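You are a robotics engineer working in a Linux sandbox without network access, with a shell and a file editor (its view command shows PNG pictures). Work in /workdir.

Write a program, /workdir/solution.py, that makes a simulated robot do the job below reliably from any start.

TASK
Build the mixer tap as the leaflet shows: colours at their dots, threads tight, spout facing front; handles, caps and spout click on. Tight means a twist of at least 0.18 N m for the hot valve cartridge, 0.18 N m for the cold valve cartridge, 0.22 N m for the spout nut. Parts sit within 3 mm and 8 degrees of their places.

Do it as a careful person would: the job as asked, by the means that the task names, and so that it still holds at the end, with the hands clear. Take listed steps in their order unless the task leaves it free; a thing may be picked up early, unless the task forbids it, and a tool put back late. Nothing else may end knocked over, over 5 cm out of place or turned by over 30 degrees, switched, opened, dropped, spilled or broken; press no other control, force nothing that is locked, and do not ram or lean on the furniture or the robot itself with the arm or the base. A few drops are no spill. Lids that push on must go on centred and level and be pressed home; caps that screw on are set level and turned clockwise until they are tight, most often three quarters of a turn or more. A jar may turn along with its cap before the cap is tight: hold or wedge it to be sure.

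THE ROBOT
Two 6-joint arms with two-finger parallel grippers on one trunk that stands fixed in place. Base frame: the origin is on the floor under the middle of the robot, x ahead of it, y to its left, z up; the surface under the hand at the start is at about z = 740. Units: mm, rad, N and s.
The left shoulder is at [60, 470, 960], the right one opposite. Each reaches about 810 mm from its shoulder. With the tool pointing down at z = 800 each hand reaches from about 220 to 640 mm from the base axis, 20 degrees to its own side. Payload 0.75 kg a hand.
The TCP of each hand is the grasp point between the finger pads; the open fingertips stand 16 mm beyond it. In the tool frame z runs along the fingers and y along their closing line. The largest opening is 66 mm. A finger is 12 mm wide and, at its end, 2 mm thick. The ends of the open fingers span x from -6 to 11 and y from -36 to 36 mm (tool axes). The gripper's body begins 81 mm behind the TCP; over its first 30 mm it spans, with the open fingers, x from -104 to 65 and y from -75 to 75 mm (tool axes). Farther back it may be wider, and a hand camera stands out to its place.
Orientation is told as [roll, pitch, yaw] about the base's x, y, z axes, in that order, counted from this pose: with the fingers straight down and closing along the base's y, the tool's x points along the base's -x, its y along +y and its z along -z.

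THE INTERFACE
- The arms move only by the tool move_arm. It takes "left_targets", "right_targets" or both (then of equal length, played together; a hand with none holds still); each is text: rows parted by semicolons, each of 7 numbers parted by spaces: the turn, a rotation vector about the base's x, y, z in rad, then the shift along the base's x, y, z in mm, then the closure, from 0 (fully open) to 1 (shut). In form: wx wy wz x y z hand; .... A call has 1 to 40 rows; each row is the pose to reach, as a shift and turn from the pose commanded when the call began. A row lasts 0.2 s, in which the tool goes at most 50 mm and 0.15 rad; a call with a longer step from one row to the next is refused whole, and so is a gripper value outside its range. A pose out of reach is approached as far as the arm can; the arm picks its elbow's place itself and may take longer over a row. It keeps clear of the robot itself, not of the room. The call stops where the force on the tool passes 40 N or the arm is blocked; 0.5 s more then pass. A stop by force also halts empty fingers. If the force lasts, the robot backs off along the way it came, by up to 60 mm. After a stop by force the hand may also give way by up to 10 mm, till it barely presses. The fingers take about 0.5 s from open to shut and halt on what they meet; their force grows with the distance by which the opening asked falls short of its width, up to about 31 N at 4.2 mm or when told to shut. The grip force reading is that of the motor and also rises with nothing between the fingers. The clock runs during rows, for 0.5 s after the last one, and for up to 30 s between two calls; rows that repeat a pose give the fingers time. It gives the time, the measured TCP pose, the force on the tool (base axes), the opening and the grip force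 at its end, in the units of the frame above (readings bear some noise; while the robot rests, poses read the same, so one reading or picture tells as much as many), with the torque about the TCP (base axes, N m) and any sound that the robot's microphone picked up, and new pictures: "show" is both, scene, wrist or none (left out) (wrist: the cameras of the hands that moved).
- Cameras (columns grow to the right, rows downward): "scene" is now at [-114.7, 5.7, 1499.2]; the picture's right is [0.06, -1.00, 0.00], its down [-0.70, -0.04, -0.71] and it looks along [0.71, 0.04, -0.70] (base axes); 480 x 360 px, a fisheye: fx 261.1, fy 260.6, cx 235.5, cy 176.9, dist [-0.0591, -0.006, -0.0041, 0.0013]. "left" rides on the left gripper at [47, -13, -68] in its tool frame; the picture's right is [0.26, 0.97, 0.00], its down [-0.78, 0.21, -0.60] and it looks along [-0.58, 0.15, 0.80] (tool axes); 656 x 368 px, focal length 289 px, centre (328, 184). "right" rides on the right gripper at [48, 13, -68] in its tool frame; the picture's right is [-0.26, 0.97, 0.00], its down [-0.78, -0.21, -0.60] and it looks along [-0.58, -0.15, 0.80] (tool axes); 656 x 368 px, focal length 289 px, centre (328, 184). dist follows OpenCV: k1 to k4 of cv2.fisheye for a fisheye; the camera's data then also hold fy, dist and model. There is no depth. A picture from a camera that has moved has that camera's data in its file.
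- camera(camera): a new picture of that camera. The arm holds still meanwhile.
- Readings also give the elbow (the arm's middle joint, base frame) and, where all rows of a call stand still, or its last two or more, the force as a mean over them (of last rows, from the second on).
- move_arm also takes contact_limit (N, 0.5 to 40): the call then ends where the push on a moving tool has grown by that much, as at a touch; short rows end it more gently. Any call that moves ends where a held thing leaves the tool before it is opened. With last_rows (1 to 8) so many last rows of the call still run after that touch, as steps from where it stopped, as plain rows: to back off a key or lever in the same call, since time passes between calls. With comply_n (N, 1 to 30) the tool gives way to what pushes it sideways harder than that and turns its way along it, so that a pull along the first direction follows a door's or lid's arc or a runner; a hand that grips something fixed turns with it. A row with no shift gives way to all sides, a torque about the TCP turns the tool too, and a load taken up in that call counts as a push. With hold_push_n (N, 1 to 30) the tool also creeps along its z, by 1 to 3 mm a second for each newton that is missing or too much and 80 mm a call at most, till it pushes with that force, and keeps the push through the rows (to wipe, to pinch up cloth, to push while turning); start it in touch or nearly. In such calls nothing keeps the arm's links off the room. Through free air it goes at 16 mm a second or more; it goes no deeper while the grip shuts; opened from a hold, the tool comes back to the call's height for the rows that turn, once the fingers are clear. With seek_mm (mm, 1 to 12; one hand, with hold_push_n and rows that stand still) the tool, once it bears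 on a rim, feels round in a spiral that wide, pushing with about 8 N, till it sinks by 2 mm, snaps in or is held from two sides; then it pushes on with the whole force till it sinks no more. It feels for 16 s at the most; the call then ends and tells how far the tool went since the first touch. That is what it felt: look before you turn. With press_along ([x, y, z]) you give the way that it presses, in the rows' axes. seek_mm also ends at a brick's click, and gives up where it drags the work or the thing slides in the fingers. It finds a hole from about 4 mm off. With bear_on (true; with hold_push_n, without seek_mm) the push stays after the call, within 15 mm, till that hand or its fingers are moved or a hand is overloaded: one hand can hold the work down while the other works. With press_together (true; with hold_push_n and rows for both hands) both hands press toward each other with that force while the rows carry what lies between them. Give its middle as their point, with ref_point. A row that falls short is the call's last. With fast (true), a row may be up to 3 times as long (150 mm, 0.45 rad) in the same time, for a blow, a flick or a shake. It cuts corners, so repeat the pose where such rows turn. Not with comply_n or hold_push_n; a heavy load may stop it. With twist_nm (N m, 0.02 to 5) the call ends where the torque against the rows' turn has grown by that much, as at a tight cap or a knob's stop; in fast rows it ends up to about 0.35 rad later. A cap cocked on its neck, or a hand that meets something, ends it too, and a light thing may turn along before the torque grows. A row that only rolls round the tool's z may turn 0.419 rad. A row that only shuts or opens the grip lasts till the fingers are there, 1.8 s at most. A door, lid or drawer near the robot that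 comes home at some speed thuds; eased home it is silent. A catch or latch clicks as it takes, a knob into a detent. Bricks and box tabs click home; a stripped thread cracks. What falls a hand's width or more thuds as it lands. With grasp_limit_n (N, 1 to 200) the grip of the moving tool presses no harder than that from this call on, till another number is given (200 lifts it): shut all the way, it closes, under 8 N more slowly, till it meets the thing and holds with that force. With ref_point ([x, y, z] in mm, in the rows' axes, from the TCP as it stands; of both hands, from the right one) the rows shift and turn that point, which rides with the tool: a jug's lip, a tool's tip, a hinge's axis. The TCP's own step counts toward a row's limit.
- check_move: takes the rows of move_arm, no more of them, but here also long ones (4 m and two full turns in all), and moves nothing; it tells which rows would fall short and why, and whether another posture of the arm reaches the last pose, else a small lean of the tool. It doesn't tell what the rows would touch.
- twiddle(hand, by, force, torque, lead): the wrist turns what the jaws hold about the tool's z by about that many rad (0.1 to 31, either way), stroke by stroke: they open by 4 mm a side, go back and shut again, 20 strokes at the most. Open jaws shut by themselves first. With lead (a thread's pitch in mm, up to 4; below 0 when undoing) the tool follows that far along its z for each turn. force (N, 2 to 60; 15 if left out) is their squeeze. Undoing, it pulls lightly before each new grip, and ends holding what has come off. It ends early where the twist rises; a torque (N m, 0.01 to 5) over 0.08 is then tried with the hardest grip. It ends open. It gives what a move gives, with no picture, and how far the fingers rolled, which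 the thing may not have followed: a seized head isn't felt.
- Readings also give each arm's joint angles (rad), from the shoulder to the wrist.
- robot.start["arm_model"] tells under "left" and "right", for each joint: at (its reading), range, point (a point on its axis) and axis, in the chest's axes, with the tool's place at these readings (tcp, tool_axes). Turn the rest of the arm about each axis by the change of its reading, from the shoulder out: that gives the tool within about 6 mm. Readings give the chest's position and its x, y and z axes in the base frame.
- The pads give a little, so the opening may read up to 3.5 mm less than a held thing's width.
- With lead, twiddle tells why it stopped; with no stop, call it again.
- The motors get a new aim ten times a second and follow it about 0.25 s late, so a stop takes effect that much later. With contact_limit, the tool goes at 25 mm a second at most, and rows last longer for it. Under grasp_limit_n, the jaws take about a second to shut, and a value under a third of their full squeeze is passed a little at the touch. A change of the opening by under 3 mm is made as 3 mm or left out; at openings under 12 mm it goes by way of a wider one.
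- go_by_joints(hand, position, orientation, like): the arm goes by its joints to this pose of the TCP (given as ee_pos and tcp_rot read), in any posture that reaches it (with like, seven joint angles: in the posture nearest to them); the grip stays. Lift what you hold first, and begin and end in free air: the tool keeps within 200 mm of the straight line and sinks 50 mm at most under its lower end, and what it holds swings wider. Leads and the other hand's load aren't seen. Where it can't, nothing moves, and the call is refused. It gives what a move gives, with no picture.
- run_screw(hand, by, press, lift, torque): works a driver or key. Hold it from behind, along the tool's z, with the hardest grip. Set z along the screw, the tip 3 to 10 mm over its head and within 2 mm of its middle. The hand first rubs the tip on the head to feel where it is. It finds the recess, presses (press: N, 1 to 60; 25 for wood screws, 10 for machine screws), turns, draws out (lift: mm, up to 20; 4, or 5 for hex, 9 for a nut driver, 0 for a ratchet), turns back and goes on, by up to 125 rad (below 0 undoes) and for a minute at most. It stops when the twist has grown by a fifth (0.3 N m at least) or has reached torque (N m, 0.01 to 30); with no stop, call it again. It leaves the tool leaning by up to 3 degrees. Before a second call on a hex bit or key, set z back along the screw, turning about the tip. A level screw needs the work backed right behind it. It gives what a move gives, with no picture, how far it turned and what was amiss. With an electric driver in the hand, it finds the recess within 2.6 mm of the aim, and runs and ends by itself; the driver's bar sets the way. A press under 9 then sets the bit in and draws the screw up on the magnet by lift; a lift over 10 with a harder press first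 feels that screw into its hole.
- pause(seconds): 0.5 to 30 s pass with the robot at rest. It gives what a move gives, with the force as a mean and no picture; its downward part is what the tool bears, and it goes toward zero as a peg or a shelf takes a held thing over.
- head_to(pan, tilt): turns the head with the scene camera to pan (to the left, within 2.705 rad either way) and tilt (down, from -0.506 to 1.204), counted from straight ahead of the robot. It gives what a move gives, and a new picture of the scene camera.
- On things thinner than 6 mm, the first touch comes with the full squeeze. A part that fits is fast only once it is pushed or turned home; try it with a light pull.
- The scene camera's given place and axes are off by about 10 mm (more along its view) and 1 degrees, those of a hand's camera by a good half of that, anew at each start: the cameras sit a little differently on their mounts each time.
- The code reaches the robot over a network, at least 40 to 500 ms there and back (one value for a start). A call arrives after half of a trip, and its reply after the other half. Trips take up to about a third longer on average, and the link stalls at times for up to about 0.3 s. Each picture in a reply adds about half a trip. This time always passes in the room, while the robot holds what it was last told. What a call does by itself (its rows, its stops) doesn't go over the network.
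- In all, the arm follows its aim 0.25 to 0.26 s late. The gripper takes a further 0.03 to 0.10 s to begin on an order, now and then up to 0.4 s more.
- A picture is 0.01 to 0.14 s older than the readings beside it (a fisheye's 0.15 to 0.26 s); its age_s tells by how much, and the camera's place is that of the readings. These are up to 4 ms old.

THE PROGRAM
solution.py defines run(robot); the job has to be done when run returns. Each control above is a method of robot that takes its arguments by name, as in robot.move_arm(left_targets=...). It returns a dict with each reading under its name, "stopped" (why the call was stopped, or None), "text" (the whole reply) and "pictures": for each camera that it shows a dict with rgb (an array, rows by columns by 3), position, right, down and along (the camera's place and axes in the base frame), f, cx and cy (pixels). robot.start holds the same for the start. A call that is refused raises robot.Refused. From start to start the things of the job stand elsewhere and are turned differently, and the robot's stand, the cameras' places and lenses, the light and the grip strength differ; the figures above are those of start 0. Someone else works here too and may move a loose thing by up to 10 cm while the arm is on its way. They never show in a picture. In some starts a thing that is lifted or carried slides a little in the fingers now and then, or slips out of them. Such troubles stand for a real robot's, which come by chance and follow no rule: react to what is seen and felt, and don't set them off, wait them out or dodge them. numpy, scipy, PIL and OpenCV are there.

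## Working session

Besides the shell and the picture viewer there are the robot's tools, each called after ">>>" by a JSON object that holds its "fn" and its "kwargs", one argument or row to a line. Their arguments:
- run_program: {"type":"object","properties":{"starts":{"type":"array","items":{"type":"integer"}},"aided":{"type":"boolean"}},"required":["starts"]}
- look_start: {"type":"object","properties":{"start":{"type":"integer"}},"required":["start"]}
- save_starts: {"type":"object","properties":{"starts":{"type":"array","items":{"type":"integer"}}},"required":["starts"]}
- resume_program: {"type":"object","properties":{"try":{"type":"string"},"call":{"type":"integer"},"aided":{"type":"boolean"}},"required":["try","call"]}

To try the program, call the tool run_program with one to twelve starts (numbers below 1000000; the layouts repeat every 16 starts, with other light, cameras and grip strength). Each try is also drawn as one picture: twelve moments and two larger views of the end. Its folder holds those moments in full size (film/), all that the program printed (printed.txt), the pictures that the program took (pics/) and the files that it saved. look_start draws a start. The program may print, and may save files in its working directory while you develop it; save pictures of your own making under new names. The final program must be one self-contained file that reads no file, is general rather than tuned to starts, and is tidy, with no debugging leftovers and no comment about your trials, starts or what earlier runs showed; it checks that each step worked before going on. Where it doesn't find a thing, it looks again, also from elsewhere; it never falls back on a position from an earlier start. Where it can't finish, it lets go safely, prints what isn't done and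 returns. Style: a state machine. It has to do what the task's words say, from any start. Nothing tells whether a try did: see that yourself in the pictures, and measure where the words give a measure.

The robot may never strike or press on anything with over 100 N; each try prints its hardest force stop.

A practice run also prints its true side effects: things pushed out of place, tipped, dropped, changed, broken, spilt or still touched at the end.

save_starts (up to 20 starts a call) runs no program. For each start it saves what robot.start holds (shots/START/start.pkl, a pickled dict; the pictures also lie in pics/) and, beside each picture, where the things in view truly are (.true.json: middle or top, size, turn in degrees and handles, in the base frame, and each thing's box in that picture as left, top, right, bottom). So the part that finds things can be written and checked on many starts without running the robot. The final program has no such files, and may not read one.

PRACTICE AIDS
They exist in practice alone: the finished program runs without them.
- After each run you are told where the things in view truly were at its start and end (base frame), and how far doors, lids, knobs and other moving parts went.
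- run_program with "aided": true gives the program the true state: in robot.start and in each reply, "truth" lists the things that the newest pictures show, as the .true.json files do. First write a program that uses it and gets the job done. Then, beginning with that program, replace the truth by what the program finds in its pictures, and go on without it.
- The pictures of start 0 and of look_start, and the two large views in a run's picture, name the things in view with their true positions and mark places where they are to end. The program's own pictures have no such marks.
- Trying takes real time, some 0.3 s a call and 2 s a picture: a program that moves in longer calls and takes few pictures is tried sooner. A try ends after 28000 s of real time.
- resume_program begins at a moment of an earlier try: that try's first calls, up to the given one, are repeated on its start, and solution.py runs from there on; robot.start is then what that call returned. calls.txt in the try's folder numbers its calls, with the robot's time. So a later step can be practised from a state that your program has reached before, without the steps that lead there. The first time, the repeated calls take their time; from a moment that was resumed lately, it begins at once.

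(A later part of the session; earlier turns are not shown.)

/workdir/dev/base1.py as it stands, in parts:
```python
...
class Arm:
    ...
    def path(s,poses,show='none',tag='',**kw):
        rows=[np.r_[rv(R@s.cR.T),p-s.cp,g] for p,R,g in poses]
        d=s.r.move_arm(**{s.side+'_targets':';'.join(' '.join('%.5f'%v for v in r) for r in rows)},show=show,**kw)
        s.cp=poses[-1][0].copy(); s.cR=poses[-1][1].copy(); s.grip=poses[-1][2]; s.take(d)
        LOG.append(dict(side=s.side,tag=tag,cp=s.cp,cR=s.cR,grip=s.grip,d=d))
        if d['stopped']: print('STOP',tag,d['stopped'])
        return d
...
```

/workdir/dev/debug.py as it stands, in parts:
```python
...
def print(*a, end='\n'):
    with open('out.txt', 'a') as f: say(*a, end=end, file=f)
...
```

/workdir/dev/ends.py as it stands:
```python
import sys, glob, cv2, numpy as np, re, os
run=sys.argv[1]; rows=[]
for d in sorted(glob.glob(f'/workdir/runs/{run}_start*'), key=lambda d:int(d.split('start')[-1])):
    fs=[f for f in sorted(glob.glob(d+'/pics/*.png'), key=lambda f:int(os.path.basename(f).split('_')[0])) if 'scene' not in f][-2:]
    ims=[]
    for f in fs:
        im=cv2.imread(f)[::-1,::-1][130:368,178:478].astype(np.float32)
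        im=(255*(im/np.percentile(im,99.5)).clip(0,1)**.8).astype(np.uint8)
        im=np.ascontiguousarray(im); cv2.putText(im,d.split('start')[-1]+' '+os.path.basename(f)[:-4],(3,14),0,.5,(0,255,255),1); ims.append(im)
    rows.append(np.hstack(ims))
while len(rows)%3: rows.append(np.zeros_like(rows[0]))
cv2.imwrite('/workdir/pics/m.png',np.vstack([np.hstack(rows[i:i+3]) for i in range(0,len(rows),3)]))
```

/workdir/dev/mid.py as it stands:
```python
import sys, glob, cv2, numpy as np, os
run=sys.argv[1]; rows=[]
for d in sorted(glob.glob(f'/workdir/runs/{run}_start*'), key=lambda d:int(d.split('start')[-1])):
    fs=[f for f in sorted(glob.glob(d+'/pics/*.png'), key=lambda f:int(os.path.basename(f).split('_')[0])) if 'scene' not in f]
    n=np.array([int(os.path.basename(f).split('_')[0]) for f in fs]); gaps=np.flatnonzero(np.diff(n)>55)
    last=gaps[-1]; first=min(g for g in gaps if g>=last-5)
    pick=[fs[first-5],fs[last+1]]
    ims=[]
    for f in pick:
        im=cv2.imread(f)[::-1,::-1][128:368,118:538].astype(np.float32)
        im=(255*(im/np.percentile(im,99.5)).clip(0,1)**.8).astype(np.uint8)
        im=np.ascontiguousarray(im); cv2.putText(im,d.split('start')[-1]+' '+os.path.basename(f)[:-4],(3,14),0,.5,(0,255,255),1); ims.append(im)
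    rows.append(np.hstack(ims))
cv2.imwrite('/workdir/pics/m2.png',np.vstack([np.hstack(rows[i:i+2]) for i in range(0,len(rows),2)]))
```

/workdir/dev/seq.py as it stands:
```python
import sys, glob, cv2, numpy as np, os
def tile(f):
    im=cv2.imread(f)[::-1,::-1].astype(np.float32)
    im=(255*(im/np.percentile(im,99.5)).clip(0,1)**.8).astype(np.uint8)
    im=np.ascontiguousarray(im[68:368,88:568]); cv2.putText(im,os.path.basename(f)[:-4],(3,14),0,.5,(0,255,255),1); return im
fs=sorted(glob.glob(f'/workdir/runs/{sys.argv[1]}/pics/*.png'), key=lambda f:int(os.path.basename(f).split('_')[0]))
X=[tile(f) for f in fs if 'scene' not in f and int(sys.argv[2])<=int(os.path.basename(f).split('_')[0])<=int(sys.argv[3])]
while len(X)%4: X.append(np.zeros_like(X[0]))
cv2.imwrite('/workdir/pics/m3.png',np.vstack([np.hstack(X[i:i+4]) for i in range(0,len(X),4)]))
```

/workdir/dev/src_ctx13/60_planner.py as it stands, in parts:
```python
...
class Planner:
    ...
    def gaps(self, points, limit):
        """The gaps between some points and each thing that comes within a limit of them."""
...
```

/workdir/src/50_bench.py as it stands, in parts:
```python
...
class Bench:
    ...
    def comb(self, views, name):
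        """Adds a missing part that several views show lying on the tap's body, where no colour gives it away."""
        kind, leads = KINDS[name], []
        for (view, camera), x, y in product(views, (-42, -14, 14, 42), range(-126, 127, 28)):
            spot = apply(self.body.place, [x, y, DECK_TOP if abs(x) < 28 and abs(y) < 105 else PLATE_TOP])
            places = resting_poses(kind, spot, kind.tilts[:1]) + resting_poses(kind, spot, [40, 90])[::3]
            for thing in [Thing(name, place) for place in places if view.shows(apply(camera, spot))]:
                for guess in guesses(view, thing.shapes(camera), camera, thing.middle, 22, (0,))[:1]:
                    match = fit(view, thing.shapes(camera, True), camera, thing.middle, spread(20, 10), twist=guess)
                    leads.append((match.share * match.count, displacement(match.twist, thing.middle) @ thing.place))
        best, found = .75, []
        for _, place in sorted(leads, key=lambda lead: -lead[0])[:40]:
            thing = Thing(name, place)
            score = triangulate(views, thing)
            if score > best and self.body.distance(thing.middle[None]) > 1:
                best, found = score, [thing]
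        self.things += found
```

```bash
cd /workdir; sed -i 's/resting_poses(kind, spot, \[40, 90\])\[::3\]/resting_poses(kind, spot, [40])[::3]/' src/50_bench.py; python3 dev/final.py; python3 -c "import solution"; cp solution.py dev/final_ctx14.py; rm -rf dev/src_ctx14; cp -r src dev/src_ctx14; diff dev/final_ctx12.py solution.py; md5sum solution.py; grep -n "open(\|truth\|pickle\|say(" solution.py; awk 'length>125' solution.py | wc -l
```

```text
used once: ['begin', 'carry', 'choose', 'fetch', 'finish', 'inspect', 'lay_down', 'nudge', 'recover', 'survey']
1930 lines; longest 127 over 120: 23
981a982,992
> def triangulate(views, thing):
>     """Fits a thing to several views at once, and tells how well the best three of them bear out its outline."""
>     for reach, slack in (8, 10), (6, 10), (4, 5), (3, 3), (2, 2), (2, .3):
>         matches = [fit(view, thing.shapes(camera, True), camera, thing.middle, spread(2 * slack, slack), (reach,))
>                    for view, camera in views]
>         twist = np.linalg.solve(sum(match.information for match in matches),
>                                 sum(match.information @ match.twist for match in matches))
>         thing.place = displacement(twist, thing.middle) @ thing.place
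>     return sum(sorted(match.share * min(match.count / 30, 1) for match in matches)[-3:]) / 3
> 
> 
1129a1141,1158
>     def comb(self, views, name):
>         """Adds a missing part that several views show lying on the tap's body, where no colour gives it away."""
>         kind, leads = KINDS[name], []
>         for (view, camera), x, y in product(views, (-42, -14, 14, 42), range(-126, 127, 28)):
>             spot = apply(self.body.place, [x, y, DECK_TOP if abs(x) < 28 and abs(y) < 105 else PLATE_TOP])
>             places = resting_poses(kind, spot, kind.tilts[:1]) + resting_poses(kind, spot, [40])[::3]
>             for thing in [Thing(name, place) for place in places if view.shows(apply(camera, spot))]:
>                 for guess in guesses(view, thing.shapes(camera), camera, thing.middle, 22, (0,))[:1]:
>                     match = fit(view, thing.shapes(camera, True), camera, thing.middle, spread(20, 10), twist=guess)
>                     leads.append((match.share * match.count, displacement(match.twist, thing.middle) @ thing.place))
>         best, found = .75, []
>         for _, place in sorted(leads, key=lambda lead: -lead[0])[:40]:
>             thing = Thing(name, place)
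>             score = triangulate(views, thing)
>             if score > best and self.body.distance(thing.middle[None]) > 1:
>                 best, found = score, [thing]
>         self.things += found
> 
1465a1495,1496
>         if self.step.name in bench.dropped & set(bench.missing()) - {'spout'}:
>             self.search_body()
1479c1510
<             self.move = self.best_move(parts, self.step, direct=parts[0].on_table or parts[0].name not in RINGS)
---
>             self.move = self.best_move(parts, self.step)
1705,1706c1736,1738
<             move = cheapest([self.planner(part).move(part, self.seat(step.rest, step), self.bench.free_spots(part),
<                                                      spacing, direct) for part in parts], Move())
---
>             move = cheapest([self.planner(part).move(part, self.seat(step.rest, step), self.bench.free_spots(part), spacing,
>                                                      direct and (part.on_table or part.name not in RINGS))
>                              for part in parts], Move())
1809a1842,1850
> 
>     def search_body(self):
>         """Looks for the step's part on the tap's body itself."""
>         body, views = self.bench.body, []
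>         for y, swing in product((PORT, 0, -PORT), np.array([30, -30]) + wrap(23 * self.setbacks, 40)):
>             view = self.visit(self.arms, apply(body.place, [0, y, DECK_TOP]), 190, swing * DEG)
>             if self.see_body(view):
>                 views.append((self.masked(view, body), self.arm.camera))
>         self.bench.comb(views, self.step.name)
932235950318c7cb1f2eaf59c4bc20ae  solution.py
4
```

>>> {"fn": "run_program", "kwargs": {
  "starts": [177,178,179,180,181,182,183,184,185,186,187,188]
}}

```text
start 177: the program ran to its end; ended at 1809 s after 815 calls; force stops 0; side effects: none; picture: runs/087_start177/film.png
truly, at the start (base frame, mm): valve seal middle [601.0, -165.0, 743.0], turned 35.0 degrees; chrome shroud middle [371.0, -180.0, 759.0], turned 60.0 degrees; valve seal middle [345.0, -57.0, 743.0], turned -18.0 degrees; chrome shroud middle [626.0, -240.0, 759.0], turned -161.0 degrees; nylon gland ring middle [337.0, -379.0, 743.0], turned 126.0 degrees; spout nut middle [496.0, -343.0, 750.0], turned -104.0 degrees; swan neck spout middle [539.0, -460.0, 835.0], turned -90.0 degrees; hot valve cartridge middle [324.0, 174.0, 753.0], turned 149.0 degrees; cold valve cartridge middle [263.0, 84.0, 753.0], turned -32.0 degrees; hot cross handle middle [435.0, 252.0, 755.0], turned 9.0 degrees; cold cross handle middle [602.0, -363.0, 755.0], turned 38.0 degrees; hot index cap middle [294.0, -110.0, 746.0], turned 22.0 degrees; cold index cap middle [669.0, -352.0, 746.0], turned 79.0 degrees
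truly, at the end (base frame, mm): chrome shroud middle [490.0, -74.0, 801.0], turned -20.0 degrees; chrome shroud middle [491.0, -226.0, 801.0], turned 170.0 degrees; spout nut middle [490.0, -150.0, 798.0], turned -92.0 degrees; swan neck spout middle [451.0, -151.0, 865.0], turned -89.0 degrees; hot valve cartridge middle [490.0, -74.0, 809.0], turned 87.0 degrees; hot cross handle middle [490.0, -74.0, 841.0], turned 0.0 degrees; cold cross handle middle [490.0, -226.0, 841.0], turned 0.0 degrees; hot index cap middle [490.0, -74.0, 856.0], turned -78.0 degrees

start 178: the program ran to its end; ended at 1626 s after 876 calls; force stops 0; side effects: none; picture: runs/087_start178/film.png
truly, at the start (base frame, mm): valve seal middle [429.0, 345.0, 743.0], turned 142.0 degrees; chrome shroud middle [647.0, 362.0, 759.0], turned -46.0 degrees; valve seal middle [426.0, -137.0, 743.0], turned 47.0 degrees; chrome shroud middle [369.0, -253.0, 759.0], turned 178.0 degrees; nylon gland ring middle [520.0, -179.0, 743.0], turned -3.0 degrees; spout nut middle [698.0, -201.0, 750.0], turned -91.0 degrees; swan neck spout middle [539.0, -260.0, 835.0], turned -90.0 degrees; hot valve cartridge middle [445.0, 434.0, 753.0], turned 127.0 degrees; cold valve cartridge middle [506.0, 208.0, 753.0], turned 150.0 degrees; hot cross handle middle [333.0, 200.0, 755.0], turned -49.0 degrees; cold cross handle middle [283.0, -227.0, 755.0], turned -32.0 degrees; hot index cap middle [590.0, 57.0, 746.0], turned -103.0 degrees
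truly, at the end (base frame, mm): chrome shroud middle [491.0, 126.0, 801.0], turned -84.0 degrees; chrome shroud middle [489.0, -26.0, 801.0], turned 0.0 degrees; spout nut middle [490.0, 50.0, 798.0], turned -54.0 degrees; swan neck spout middle [451.0, 49.0, 865.0], turned -89.0 degrees; hot cross handle middle [490.0, 126.0, 841.0], turned 180.0 degrees; cold cross handle middle [490.0, -26.0, 841.0], turned -179.0 degrees; hot index cap middle [490.0, 126.0, 856.0], turned -120.0 degrees; cold index cap middle [490.0, -26.0, 856.0], turned -99.0 degrees

start 179: the program ran to its end; ended at 1908 s after 906 calls; force stops 0; side effects: none; picture: runs/087_start179/film.png
truly, at the start (base frame, mm): valve seal middle [289.0, 185.0, 743.0], turned 174.0 degrees; chrome shroud middle [312.0, 5.0, 759.0], turned -98.0 degrees; valve seal middle [393.0, 41.0, 743.0], turned 17.0 degrees; chrome shroud middle [427.0, -182.0, 759.0], turned -141.0 degrees; nylon gland ring middle [419.0, 288.0, 743.0], turned -18.0 degrees; spout nut middle [367.0, 149.0, 750.0], turned -75.0 degrees; swan neck spout middle [539.0, -260.0, 835.0], turned -90.0 degrees; hot valve cartridge middle [595.0, 383.0, 753.0], turned 85.0 degrees; cold valve cartridge middle [577.0, 21.0, 753.0], turned 3.0 degrees; hot cross handle middle [624.0, 150.0, 755.0], turned -142.0 degrees; cold cross handle middle [287.0, -266.0, 755.0], turned -20.0 degrees; hot index cap middle [627.0, 225.0, 746.0], turned -112.0 degrees; cold index cap middle [527.0, -165.0, 746.0], turned 125.0 degrees
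truly, at the end (base frame, mm): chrome shroud middle [490.0, 126.0, 801.0], turned -79.0 degrees; chrome shroud middle [490.0, -26.0, 801.0], turned 29.0 degrees; spout nut middle [490.0, 50.0, 798.0], turned 84.0 degrees; swan neck spout middle [451.0, 49.0, 865.0], turned -89.0 degrees; hot cross handle middle [490.0, 126.0, 841.0], turned 180.0 degrees; cold cross handle middle [490.0, -26.0, 841.0], turned 180.0 degrees; hot index cap middle [490.0, 126.0, 856.0], turned -132.0 degrees

start 180: the program ran to its end; ended at 1589 s after 841 calls; force stops 0; side effects: none; picture: runs/087_start180/film.png
truly, at the start (base frame, mm): valve seal middle [309.0, 134.0, 743.0], turned 67.0 degrees; chrome shroud middle [427.0, 458.0, 759.0], turned 64.0 degrees; valve seal middle [604.0, 140.0, 743.0], turned -167.0 degrees; chrome shroud middle [441.0, -91.0, 759.0], turned 30.0 degrees; nylon gland ring middle [432.0, 335.0, 743.0], turned -37.0 degrees; spout nut middle [353.0, 205.0, 750.0], turned -152.0 degrees; swan neck spout middle [539.0, -160.0, 835.0], turned -90.0 degrees; hot valve cartridge middle [406.0, 89.0, 753.0], turned 13.0 degrees; cold valve cartridge middle [610.0, 436.0, 753.0], turned 131.0 degrees; hot cross handle middle [316.0, 439.0, 755.0], turned 5.0 degrees; cold cross handle middle [575.0, -44.0, 755.0], turned 0.0 degrees; hot index cap middle [373.0, 299.0, 746.0], turned -135.0 degrees; cold index cap middle [369.0, 102.0, 746.0], turned 8.0 degrees
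truly, at the end (base frame, mm): chrome shroud middle [490.0, 226.0, 801.0], turned 43.0 degrees; chrome shroud middle [490.0, 73.0, 801.0], turned 9.0 degrees; spout nut middle [490.0, 150.0, 798.0], turned -156.0 degrees; swan neck spout middle [451.0, 150.0, 865.0], turned -89.0 degrees; hot cross handle middle [490.0, 226.0, 841.0], turned 0.0 degrees; cold cross handle middle [490.0, 74.0, 841.0], turned 90.0 degrees; cold index cap middle [490.0, 74.0, 856.0], turned 77.0 degrees
INSERT: the shroud does not go in
INSERT: the shroud does not go in
INSERT: the shroud does not go in

start 181: the program ran to its end; ended at 1856 s after 926 calls; force stops 0; side effects: none; picture: runs/087_start181/film.png
truly, at the start (base frame, mm): chrome shroud middle [367.0, 87.0, 759.0], turned -93.0 degrees; chrome shroud middle [462.0, -120.0, 759.0], turned -122.0 degrees; spout nut middle [297.0, 71.0, 750.0], turned -52.0 degrees; swan neck spout middle [539.0, -210.0, 835.0], turned -90.0 degrees; hot valve cartridge middle [323.0, 330.0, 753.0], turned -32.0 degrees; cold valve cartridge middle [646.0, 146.0, 753.0], turned 145.0 degrees; hot cross handle middle [638.0, 375.0, 755.0], turned 45.0 degrees; cold cross handle middle [326.0, -154.0, 755.0], turned -151.0 degrees
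truly, at the end (base frame, mm): chrome shroud middle [491.0, 176.0, 801.0], turned -74.0 degrees; chrome shroud middle [490.0, 23.0, 801.0], turned -62.0 degrees; spout nut middle [490.0, 100.0, 798.0], turned -10.0 degrees; swan neck spout middle [451.0, 99.0, 865.0], turned -89.0 degrees; hot cross handle middle [490.0, 176.0, 841.0], turned 0.0 degrees; cold cross handle middle [490.0, 24.0, 841.0], turned 0.0 degrees; cold index cap middle [490.0, 24.0, 856.0], turned 19.0 degrees
INSERT: the red cartridge does not go in
INSERT: the blue cartridge does not go in
INSERT: the red handle does not go in

start 182: the program ran to its end; ended at 1709 s after 926 calls; force stops 0; side effects: none; picture: runs/087_start182/film.png
truly, at the start (base frame, mm): valve seal middle [573.0, 165.0, 743.0], turned -28.0 degrees; chrome shroud middle [439.0, 282.0, 759.0], turned 96.0 degrees; valve seal middle [325.0, -18.0, 743.0], turned -123.0 degrees; chrome shroud middle [482.0, -199.0, 759.0], turned 45.0 degrees; nylon gland ring middle [368.0, 86.0, 743.0], turned -171.0 degrees; spout nut middle [645.0, 105.0, 750.0], turned 173.0 degrees; swan neck spout middle [539.0, -310.0, 835.0], turned -90.0 degrees; hot valve cartridge middle [308.0, 104.0, 753.0], turned -139.0 degrees; cold valve cartridge middle [372.0, 219.0, 753.0], turned 75.0 degrees; hot cross handle middle [667.0, 306.0, 755.0], turned 137.0 degrees; cold cross handle middle [287.0, -253.0, 755.0], turned 136.0 degrees; hot index cap middle [589.0, -6.0, 746.0], turned -49.0 degrees
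truly, at the end (base frame, mm): chrome shroud middle [490.0, 76.0, 801.0], turned 155.0 degrees; chrome shroud middle [491.0, -76.0, 801.0], turned 78.0 degrees; nylon gland ring middle [490.0, 1.0, 801.0], turned 172.0 degrees; spout nut middle [490.0, 0.0, 798.0], turned 131.0 degrees; swan neck spout middle [451.0, 0.0, 865.0], turned -89.0 degrees; hot cross handle middle [490.0, 76.0, 841.0], turned 90.0 degrees; cold cross handle middle [490.0, -76.0, 841.0], turned 0.0 degrees; hot index cap middle [490.0, 76.0, 856.0], turned -179.0 degrees; cold index cap middle [490.0, -76.0, 856.0], turned 131.0 degrees
FETCH: the nut is not where it was
INSERT: the shroud does not go in

start 183: the program ran to its end; ended at 2010 s after 903 calls; force stops 0; side effects: none; picture: runs/087_start183/film.png
truly, at the start (base frame, mm): chrome shroud middle [549.0, 184.0, 759.0], turned 38.0 degrees; valve seal middle [351.0, -116.0, 743.0], turned 22.0 degrees; chrome shroud middle [511.0, -94.0, 759.0], turned 134.0 degrees; nylon gland ring middle [572.0, 37.0, 743.0], turned -131.0 degrees; spout nut middle [587.0, -137.0, 750.0], turned 96.0 degrees; swan neck spout middle [489.0, -260.0, 835.0], turned -90.0 degrees; hot valve cartridge middle [319.0, 97.0, 753.0], turned 3.0 degrees; cold valve cartridge middle [298.0, 259.0, 753.0], turned -9.0 degrees; hot cross handle middle [282.0, 388.0, 755.0], turned 84.0 degrees; cold cross handle middle [425.0, -155.0, 755.0], turned 180.0 degrees; cold index cap middle [393.0, -232.0, 746.0], turned -34.0 degrees
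truly, at the end (base frame, mm): chrome shroud middle [441.0, 126.0, 801.0], turned 33.0 degrees; chrome shroud middle [441.0, -26.0, 801.0], turned -176.0 degrees; spout nut middle [440.0, 50.0, 798.0], turned 97.0 degrees; swan neck spout middle [401.0, 49.0, 865.0], turned -89.0 degrees; hot cross handle middle [440.0, 126.0, 841.0], turned 1.0 degrees; cold cross handle middle [440.0, -26.0, 841.0], turned -90.0 degrees; hot index cap middle [440.0, 126.0, 856.0], turned 131.0 degrees; cold index cap middle [440.0, -26.0, 856.0], turned 106.0 degrees
INSPECT: the seal does not sit on the tap
INSERT: the red handle does not go in

start 184: the program ran to its end; ended at 1758 s after 785 calls; force stops 0; side effects: none; picture: runs/087_start184/film.png
truly, at the start (base frame, mm): chrome shroud middle [242.0, 140.0, 759.0], turned 46.0 degrees; valve seal middle [430.0, -160.0, 743.0], turned 127.0 degrees; chrome shroud middle [298.0, -33.0, 759.0], turned -75.0 degrees; nylon gland ring middle [256.0, -98.0, 743.0], turned 71.0 degrees; spout nut middle [558.0, 4.0, 750.0], turned -60.0 degrees; swan neck spout middle [489.0, -210.0, 835.0], turned -90.0 degrees; hot valve cartridge middle [323.0, 76.0, 753.0], turned 6.0 degrees; cold valve cartridge middle [579.0, 116.0, 753.0], turned -58.0 degrees; hot cross handle middle [391.0, 322.0, 755.0], turned 90.0 degrees; cold cross handle middle [442.0, -322.0, 755.0], turned 47.0 degrees; cold index cap middle [357.0, 234.0, 746.0], turned 159.0 degrees
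truly, at the end (base frame, mm): chrome shroud middle [440.0, 24.0, 801.0], turned 176.0 degrees; chrome shroud middle [441.0, 176.0, 801.0], turned -65.0 degrees; spout nut middle [440.0, 100.0, 798.0], turned 13.0 degrees; swan neck spout middle [401.0, 99.0, 865.0], turned -89.0 degrees; hot cross handle middle [440.0, 176.0, 841.0], turned 90.0 degrees; cold cross handle middle [440.0, 24.0, 841.0], turned 0.0 degrees; cold index cap middle [440.0, 24.0, 856.0], turned 98.0 degrees

start 185: the program ran to its end; ended at 1691 s after 851 calls; force stops 0; side effects: none; picture: runs/087_start185/film.png
truly, at the start (base frame, mm): valve seal middle [295.0, 57.0, 743.0], turned -19.0 degrees; chrome shroud middle [626.0, -31.0, 759.0], turned -50.0 degrees; valve seal middle [635.0, 113.0, 743.0], turned 175.0 degrees; chrome shroud middle [499.0, -105.0, 759.0], turned -11.0 degrees; nylon gland ring middle [326.0, -7.0, 743.0], turned 14.0 degrees; spout nut middle [572.0, 158.0, 750.0], turned -62.0 degrees; swan neck spout middle [539.0, -210.0, 835.0], turned -90.0 degrees; hot valve cartridge middle [392.0, 56.0, 753.0], turned -130.0 degrees; cold valve cartridge middle [537.0, 473.0, 753.0], turned -122.0 degrees; hot cross handle middle [411.0, 365.0, 755.0], turned 150.0 degrees; cold cross handle middle [369.0, -135.0, 755.0], turned 55.0 degrees; hot index cap middle [333.0, 341.0, 746.0], turned -170.0 degrees
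truly, at the end (base frame, mm): chrome shroud middle [491.0, 24.0, 801.0], turned -69.0 degrees; chrome shroud middle [490.0, 176.0, 801.0], turned 56.0 degrees; spout nut middle [490.0, 100.0, 798.0], turned -74.0 degrees; swan neck spout middle [451.0, 99.0, 865.0], turned -89.0 degrees; hot cross handle middle [490.0, 176.0, 841.0], turned 90.0 degrees; cold cross handle middle [490.0, 24.0, 841.0], turned -90.0 degrees; cold index cap middle [490.0, 24.0, 856.0], turned -131.0 degrees
FETCH: the nut is not where it was

start 186: the program ran to its end; ended at 1515 s after 832 calls; force stops 0; side effects: none; picture: runs/087_start186/film.png
truly, at the start (base frame, mm): valve seal middle [620.0, 137.0, 743.0], turned -10.0 degrees; chrome shroud middle [605.0, 361.0, 759.0], turned 114.0 degrees; valve seal middle [527.0, 192.0, 743.0], turned 78.0 degrees; chrome shroud middle [514.0, -117.0, 759.0], turned -17.0 degrees; nylon gland ring middle [588.0, -25.0, 743.0], turned 145.0 degrees; spout nut middle [412.0, -265.0, 750.0], turned -78.0 degrees; swan neck spout middle [489.0, -210.0, 835.0], turned -90.0 degrees; hot valve cartridge middle [589.0, 84.0, 753.0], turned 106.0 degrees; cold valve cartridge middle [563.0, 489.0, 753.0], turned -47.0 degrees; hot cross handle middle [296.0, 258.0, 755.0], turned -56.0 degrees; cold cross handle middle [290.0, -123.0, 755.0], turned 117.0 degrees; leaflet middle [764.0, 219.0, 873.0], turned -93.0 degrees
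truly, at the end (base frame, mm): chrome shroud middle [440.0, 176.0, 801.0], turned 85.0 degrees; chrome shroud middle [441.0, 23.0, 801.0], turned 64.0 degrees; spout nut middle [440.0, 100.0, 798.0], turned -162.0 degrees; swan neck spout middle [401.0, 99.0, 865.0], turned -89.0 degrees; hot cross handle middle [440.0, 176.0, 841.0], turned -90.0 degrees; cold cross handle middle [440.0, 24.0, 841.0], turned -90.0 degrees; cold index cap middle [440.0, 24.0, 856.0], turned 45.0 degrees

start 187: the program ran to its end; ended at 1771 s after 923 calls; force stops 1, the hardest at 40 N; side effects: none; picture: runs/087_start187/film.png
truly, at the start (base frame, mm): valve seal middle [418.0, 287.0, 743.0], turned -85.0 degrees; chrome shroud middle [289.0, 288.0, 759.0], turned 179.0 degrees; valve seal middle [621.0, 132.0, 743.0], turned 121.0 degrees; chrome shroud middle [484.0, -156.0, 759.0], turned -178.0 degrees; nylon gland ring middle [412.0, -154.0, 743.0], turned 154.0 degrees; spout nut middle [379.0, -8.0, 750.0], turned -56.0 degrees; swan neck spout middle [539.0, -260.0, 835.0], turned -90.0 degrees; hot valve cartridge middle [355.0, 169.0, 753.0], turned -87.0 degrees; cold valve cartridge middle [471.0, 453.0, 754.0], turned -43.0 degrees; hot cross handle middle [613.0, 244.0, 755.0], turned 75.0 degrees; cold cross handle middle [311.0, -103.0, 755.0], turned 58.0 degrees; hot index cap middle [384.0, 75.0, 746.0], turned -176.0 degrees; cold index cap middle [303.0, 2.0, 746.0], turned -89.0 degrees
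truly, at the end (base frame, mm): chrome shroud middle [490.0, 125.0, 801.0], turned 80.0 degrees; chrome shroud middle [491.0, -26.0, 801.0], turned -129.0 degrees; spout nut middle [490.0, 50.0, 798.0], turned -76.0 degrees; swan neck spout middle [451.0, 49.0, 865.0], turned -89.0 degrees; hot cross handle middle [490.0, 126.0, 841.0], turned 0.0 degrees; cold cross handle middle [490.0, -26.0, 841.0], turned -89.0 degrees; hot index cap middle [490.0, 126.0, 856.0], turned 174.0 degrees; cold index cap middle [490.0, -26.0, 856.0], turned -147.0 degrees
SCREW: the left arm was stopped: stopped in row 5 (left hand): the force on the tool passed its limit at 40 N (the readings are from after the stop); the commanded pose is now the measured one

start 188: the program ran to its end; ended at 1797 s after 910 calls; force stops 0; side effects: none; picture: runs/087_start188/film.png
truly, at the start (base frame, mm): valve seal middle [280.0, 255.0, 743.0], turned -86.0 degrees; chrome shroud middle [300.0, 157.0, 759.0], turned -144.0 degrees; chrome shroud middle [337.0, -252.0, 759.0], turned 60.0 degrees; nylon gland ring middle [631.0, 63.0, 743.0], turned -85.0 degrees; spout nut middle [644.0, -70.0, 750.0], turned -36.0 degrees; swan neck spout middle [539.0, -260.0, 835.0], turned -90.0 degrees; hot valve cartridge middle [409.0, 181.0, 753.0], turned 144.0 degrees; cold valve cartridge middle [645.0, 319.0, 753.0], turned 150.0 degrees; hot cross handle middle [392.0, 361.0, 755.0], turned 72.0 degrees; cold cross handle middle [356.0, -62.0, 755.0], turned -60.0 degrees; hot index cap middle [672.0, 260.0, 746.0], turned -119.0 degrees; cold index cap middle [421.0, 71.0, 746.0], turned -4.0 degrees
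truly, at the end (base frame, mm): chrome shroud middle [490.0, 126.0, 801.0], turned 167.0 degrees; chrome shroud middle [489.0, -25.0, 801.0], turned -129.0 degrees; spout nut middle [490.0, 50.0, 798.0], turned -54.0 degrees; swan neck spout middle [451.0, 49.0, 865.0], turned -89.0 degrees; hot cross handle middle [490.0, 126.0, 841.0], turned -90.0 degrees; cold cross handle middle [490.0, -26.0, 841.0], turned 0.0 degrees; cold index cap middle [490.0, -26.0, 856.0], turned -53.0 degrees
FETCH: the blue cartridge is not where it was
INSERT: the blue cartridge does not go in
INSERT: the red handle does not go in
```

```bash
cd /workdir; python3 dev/ends.py 087; python3 dev/mid.py 087; md5sum solution.py runs/087_start177/solution.py; for s in 177 178 179 180 181 182 183 184 185 186 187 188; do echo "== $s"; cut -c1-150 runs/087_start$s/printed.txt; done
```

```text
932235950318c7cb1f2eaf59c4bc20ae  solution.py
932235950318c7cb1f2eaf59c4bc20ae  runs/087_start177/solution.py
== 177
== 178
== 179
== 180
INSERT: the shroud does not go in
INSERT: the shroud does not go in
INSERT: the shroud does not go in
== 181
INSERT: the red cartridge does not go in
INSERT: the blue cartridge does not go in
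INSERT: the red handle does not go in
== 182
FETCH: the nut is not where it was
INSERT: the shroud does not go in
== 183
INSPECT: the seal does not sit on the tap
INSERT: the red handle does not go in
== 184
== 185
FETCH: the nut is not where it was
== 186
== 187
SCREW: the left arm was stopped: stopped in row 5 (left hand): the force on the tool passed its limit at 40 N (the readings are from after the stop); 
== 188
FETCH: the blue cartridge is not where it was
INSERT: the blue cartridge does not go in
INSERT: the red handle does not go in
```

View /workdir/pics/m.png

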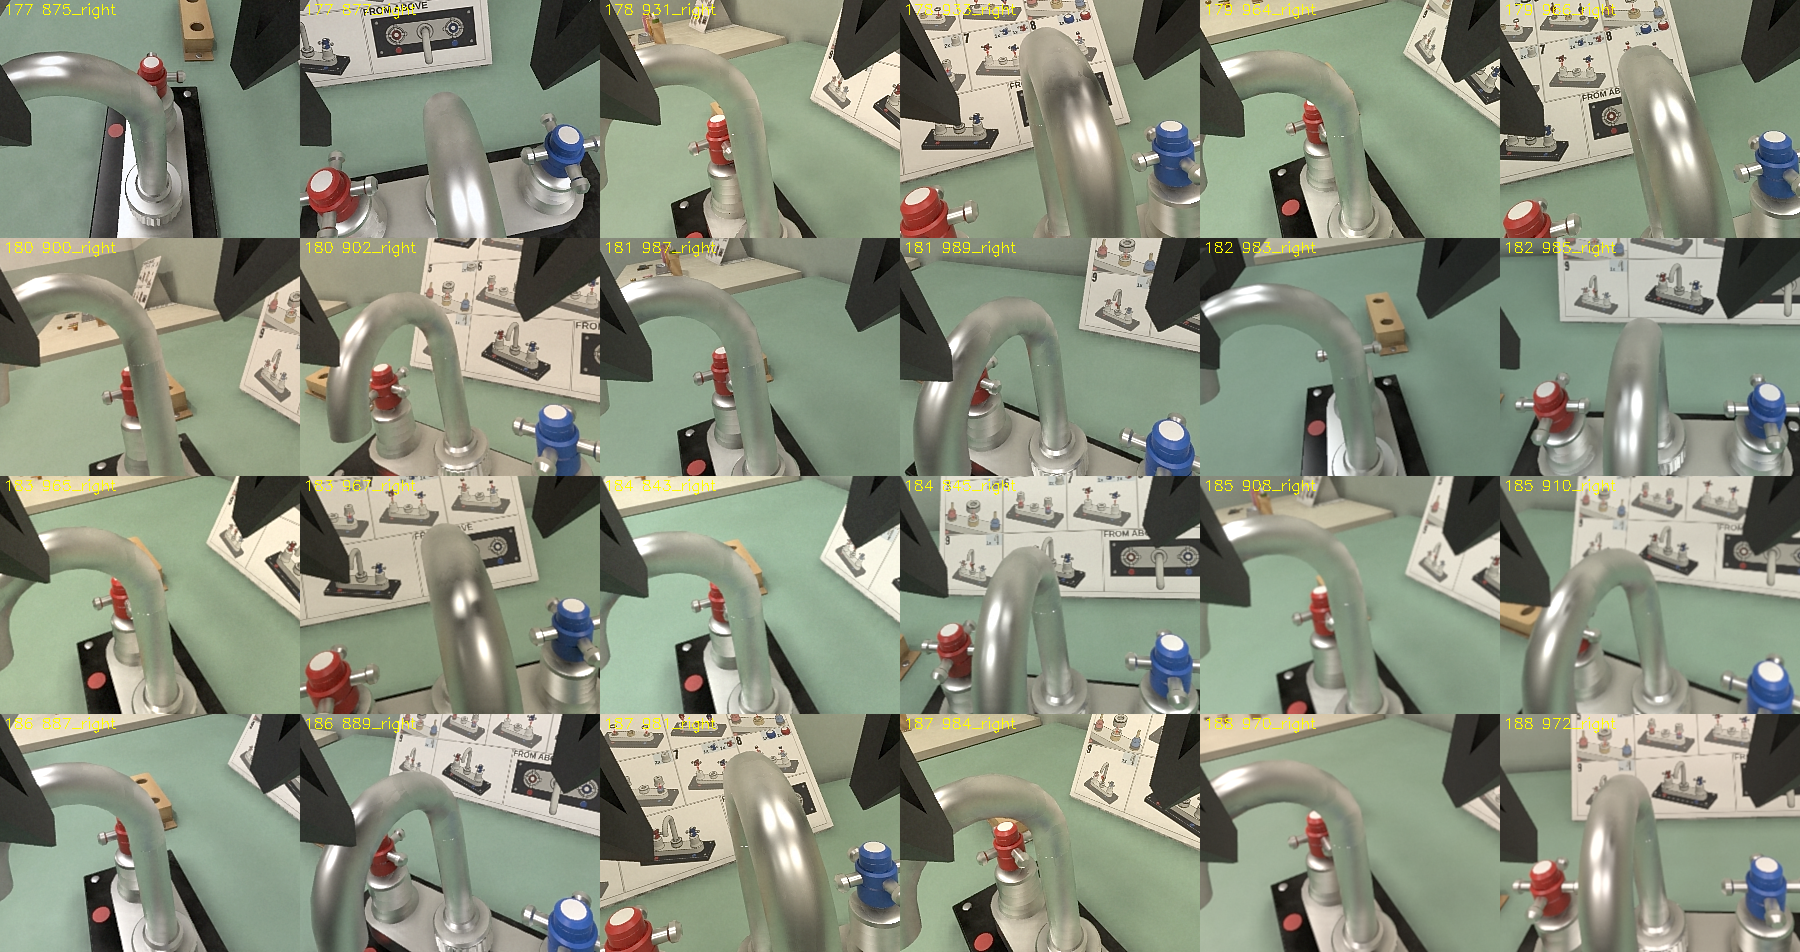

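View /workdir/pics/m2.png

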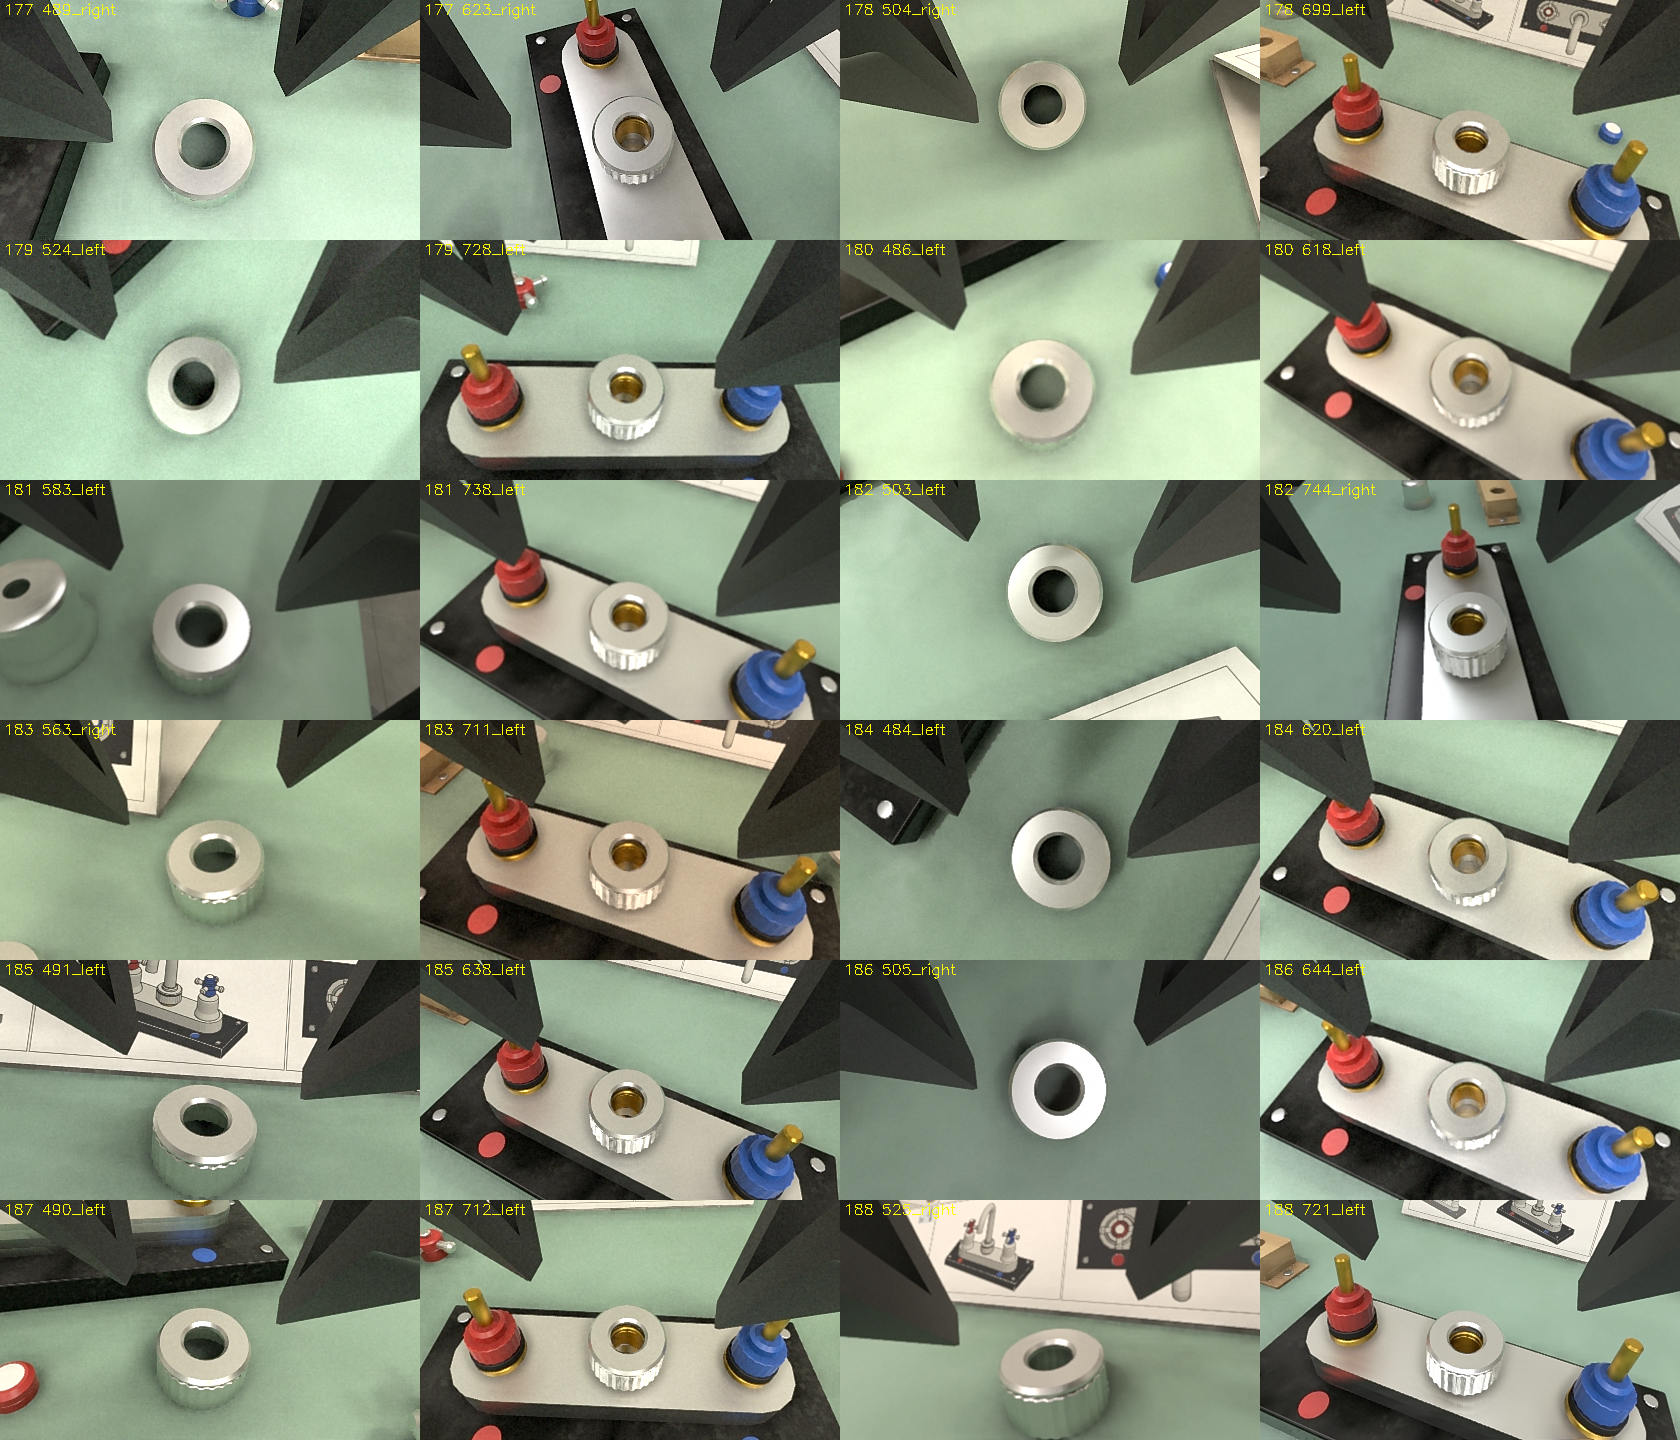

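```bash
cd /workdir; cat dev/mid.py; cat runs/087_start187/printed.txt; head -3 runs/087_start187/calls.txt; grep -n -i "stop" runs/087_start187/calls.txt | head; ls runs/087_start187; ls runs/087_start187/pics | grep scene.png
```

```text
import sys, glob, cv2, numpy as np, os
run=sys.argv[1]; rows=[]
for d in sorted(glob.glob(f'/workdir/runs/{run}_start*'), key=lambda d:int(d.split('start')[-1])):
    fs=[f for f in sorted(glob.glob(d+'/pics/*.png'), key=lambda f:int(os.path.basename(f).split('_')[0])) if 'scene' not in f]
    n=np.array([int(os.path.basename(f).split('_')[0]) for f in fs]); gaps=np.flatnonzero(np.diff(n)>55)
    last=gaps[-1]; first=min(g for g in gaps if g>=last-5)
    pick=[fs[first-5],fs[last+1]]
    ims=[]
    for f in pick:
        im=cv2.imread(f)[::-1,::-1][128:368,118:538].astype(np.float32)
        im=(255*(im/np.percentile(im,99.5)).clip(0,1)**.8).astype(np.uint8)
        im=np.ascontiguousarray(im); cv2.putText(im,d.split('start')[-1]+' '+os.path.basename(f)[:-4],(3,14),0,.5,(0,255,255),1); ims.append(im)
    rows.append(np.hstack(ims))
cv2.imwrite('/workdir/pics/m2.png',np.vstack([np.hstack(rows[i:i+2]) for i in range(0,len(rows),2)]))
SCREW: the left arm was stopped: stopped in row 5 (left hand): the force on the tool passed its limit at 40 N (the readings are from after the stop); the commanded pose is now the measured one
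1 3.2 s go_by_joints
2 6.5 s go_by_joints
3 7.8 s head_to
calls.txt
film
film.png
pics
printed.txt
solution.py
000_scene.png
004_scene.png
038_scene.png
```

```bash
cd /workdir; cat > dev/ring.py <<'E'
import sys, glob, cv2, numpy as np, os
run=sys.argv[1]; rows=[]
for d in sorted(glob.glob(f'/workdir/runs/{run}_start*'), key=lambda d:int(d.split('start')[-1])):
    fs=[f for f in sorted(glob.glob(d+'/pics/*.png'), key=lambda f:int(os.path.basename(f).split('_')[0])) if 'scene' not in f]
    n=np.array([int(os.path.basename(f).split('_')[0]) for f in fs]); gaps=np.flatnonzero(np.diff(n)>55)
    print(d[-3:], [(int(n[g]), int(n[g+1])) for g in gaps])
    last=gaps[-1]; first=min(g for g in gaps if g>=last-5)
    ims=[]
    for f in [fs[first-6],fs[first-3]]:
        im=cv2.imread(f)[::-1,::-1][128:368,118:538].astype(np.float32)
        im=(255*(im/np.percentile(im,99.5)).clip(0,1)**.8).astype(np.uint8)
        im=np.ascontiguousarray(im); cv2.putText(im,d.split('start')[-1]+' '+os.path.basename(f)[:-4],(3,14),0,.5,(0,255,255),1); ims.append(im)
    rows.append(np.hstack(ims))
cv2.imwrite('/workdir/pics/m2.png',np.vstack([np.hstack(rows[i:i+2]) for i in range(0,len(rows),2)]))
E
python3 dev/ring.py 087; python3 dev/seq.py 087_start187 180 715; ls runs/087_start187/pics | grep png | tr '\n' ' '
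```

```text
177 [(155, 290), (348, 456), (517, 623)]
178 [(176, 289), (323, 475), (540, 699)]
179 [(183, 297), (329, 491), (554, 728)]
180 [(150, 262), (328, 454), (512, 618)]
181 [(222, 336), (403, 550), (613, 738)]
182 [(176, 306), (339, 460), (531, 744)]
183 [(235, 346), (401, 525), (593, 711)]
184 [(190, 303), (334, 454), (513, 620)]
185 [(158, 274), (306, 446), (520, 638)]
186 [(198, 310), (342, 470), (536, 644)]
187 [(155, 269), (301, 450), (518, 712)]
188 [(156, 270), (350, 492), (558, 721)]
000_left.png 000_right.png 000_scene.png 004_scene.png 007_left.png 008_left.png 010_left.png 011_left.png 012_left.png 015_left.png 017_left.png 022_right.png 023_right.png 025_right.png 026_right.png 027_right.png 030_right.png 033_right.png 035_right.png 038_scene.png 041_left.png 043_left.png 046_left.png 048_left.png 051_left.png 053_left.png 056_left.png 061_right.png 066_left.png 074_left.png 078_left.png 091_left.png 094_left.png 096_left.png 106_left.png 110_left.png 120_left.png 123_left.png 125_left.png 136_left.png 140_left.png 151_left.png 153_left.png 155_left.png 269_left.png 271_left.png 273_left.png 281_left.png 287_left.png 296_left.png 298_left.png 301_right.png 450_right.png 452_right.png 454_right.png 463_right.png 468_right.png 482_right.png 484_right.png 490_left.png 498_left.png 502_left.png 514_left.png 516_left.png 518_left.png 712_left.png 714_left.png 717_left.png 743_left.png 745_left.png 747_left.png 758_left.png 765_left.png 782_left.png 784_left.png 788_right.png 795_right.png 799_right.png 813_right.png 815_right.png 818_left.png 826_left.png 830_left.png 849_left.png 851_left.png 855_right.png 863_right.png 867_right.png 887_right.png 889_right.png 894_left.png 901_left.png 905_left.png 915_left.png 917_left.png 921_right.png 929_right.png 933_right.png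 945_right.png 947_right.png 949_right.png 959_right.png 963_right.png 979_right.png 981_right.png 984_right.png 
```

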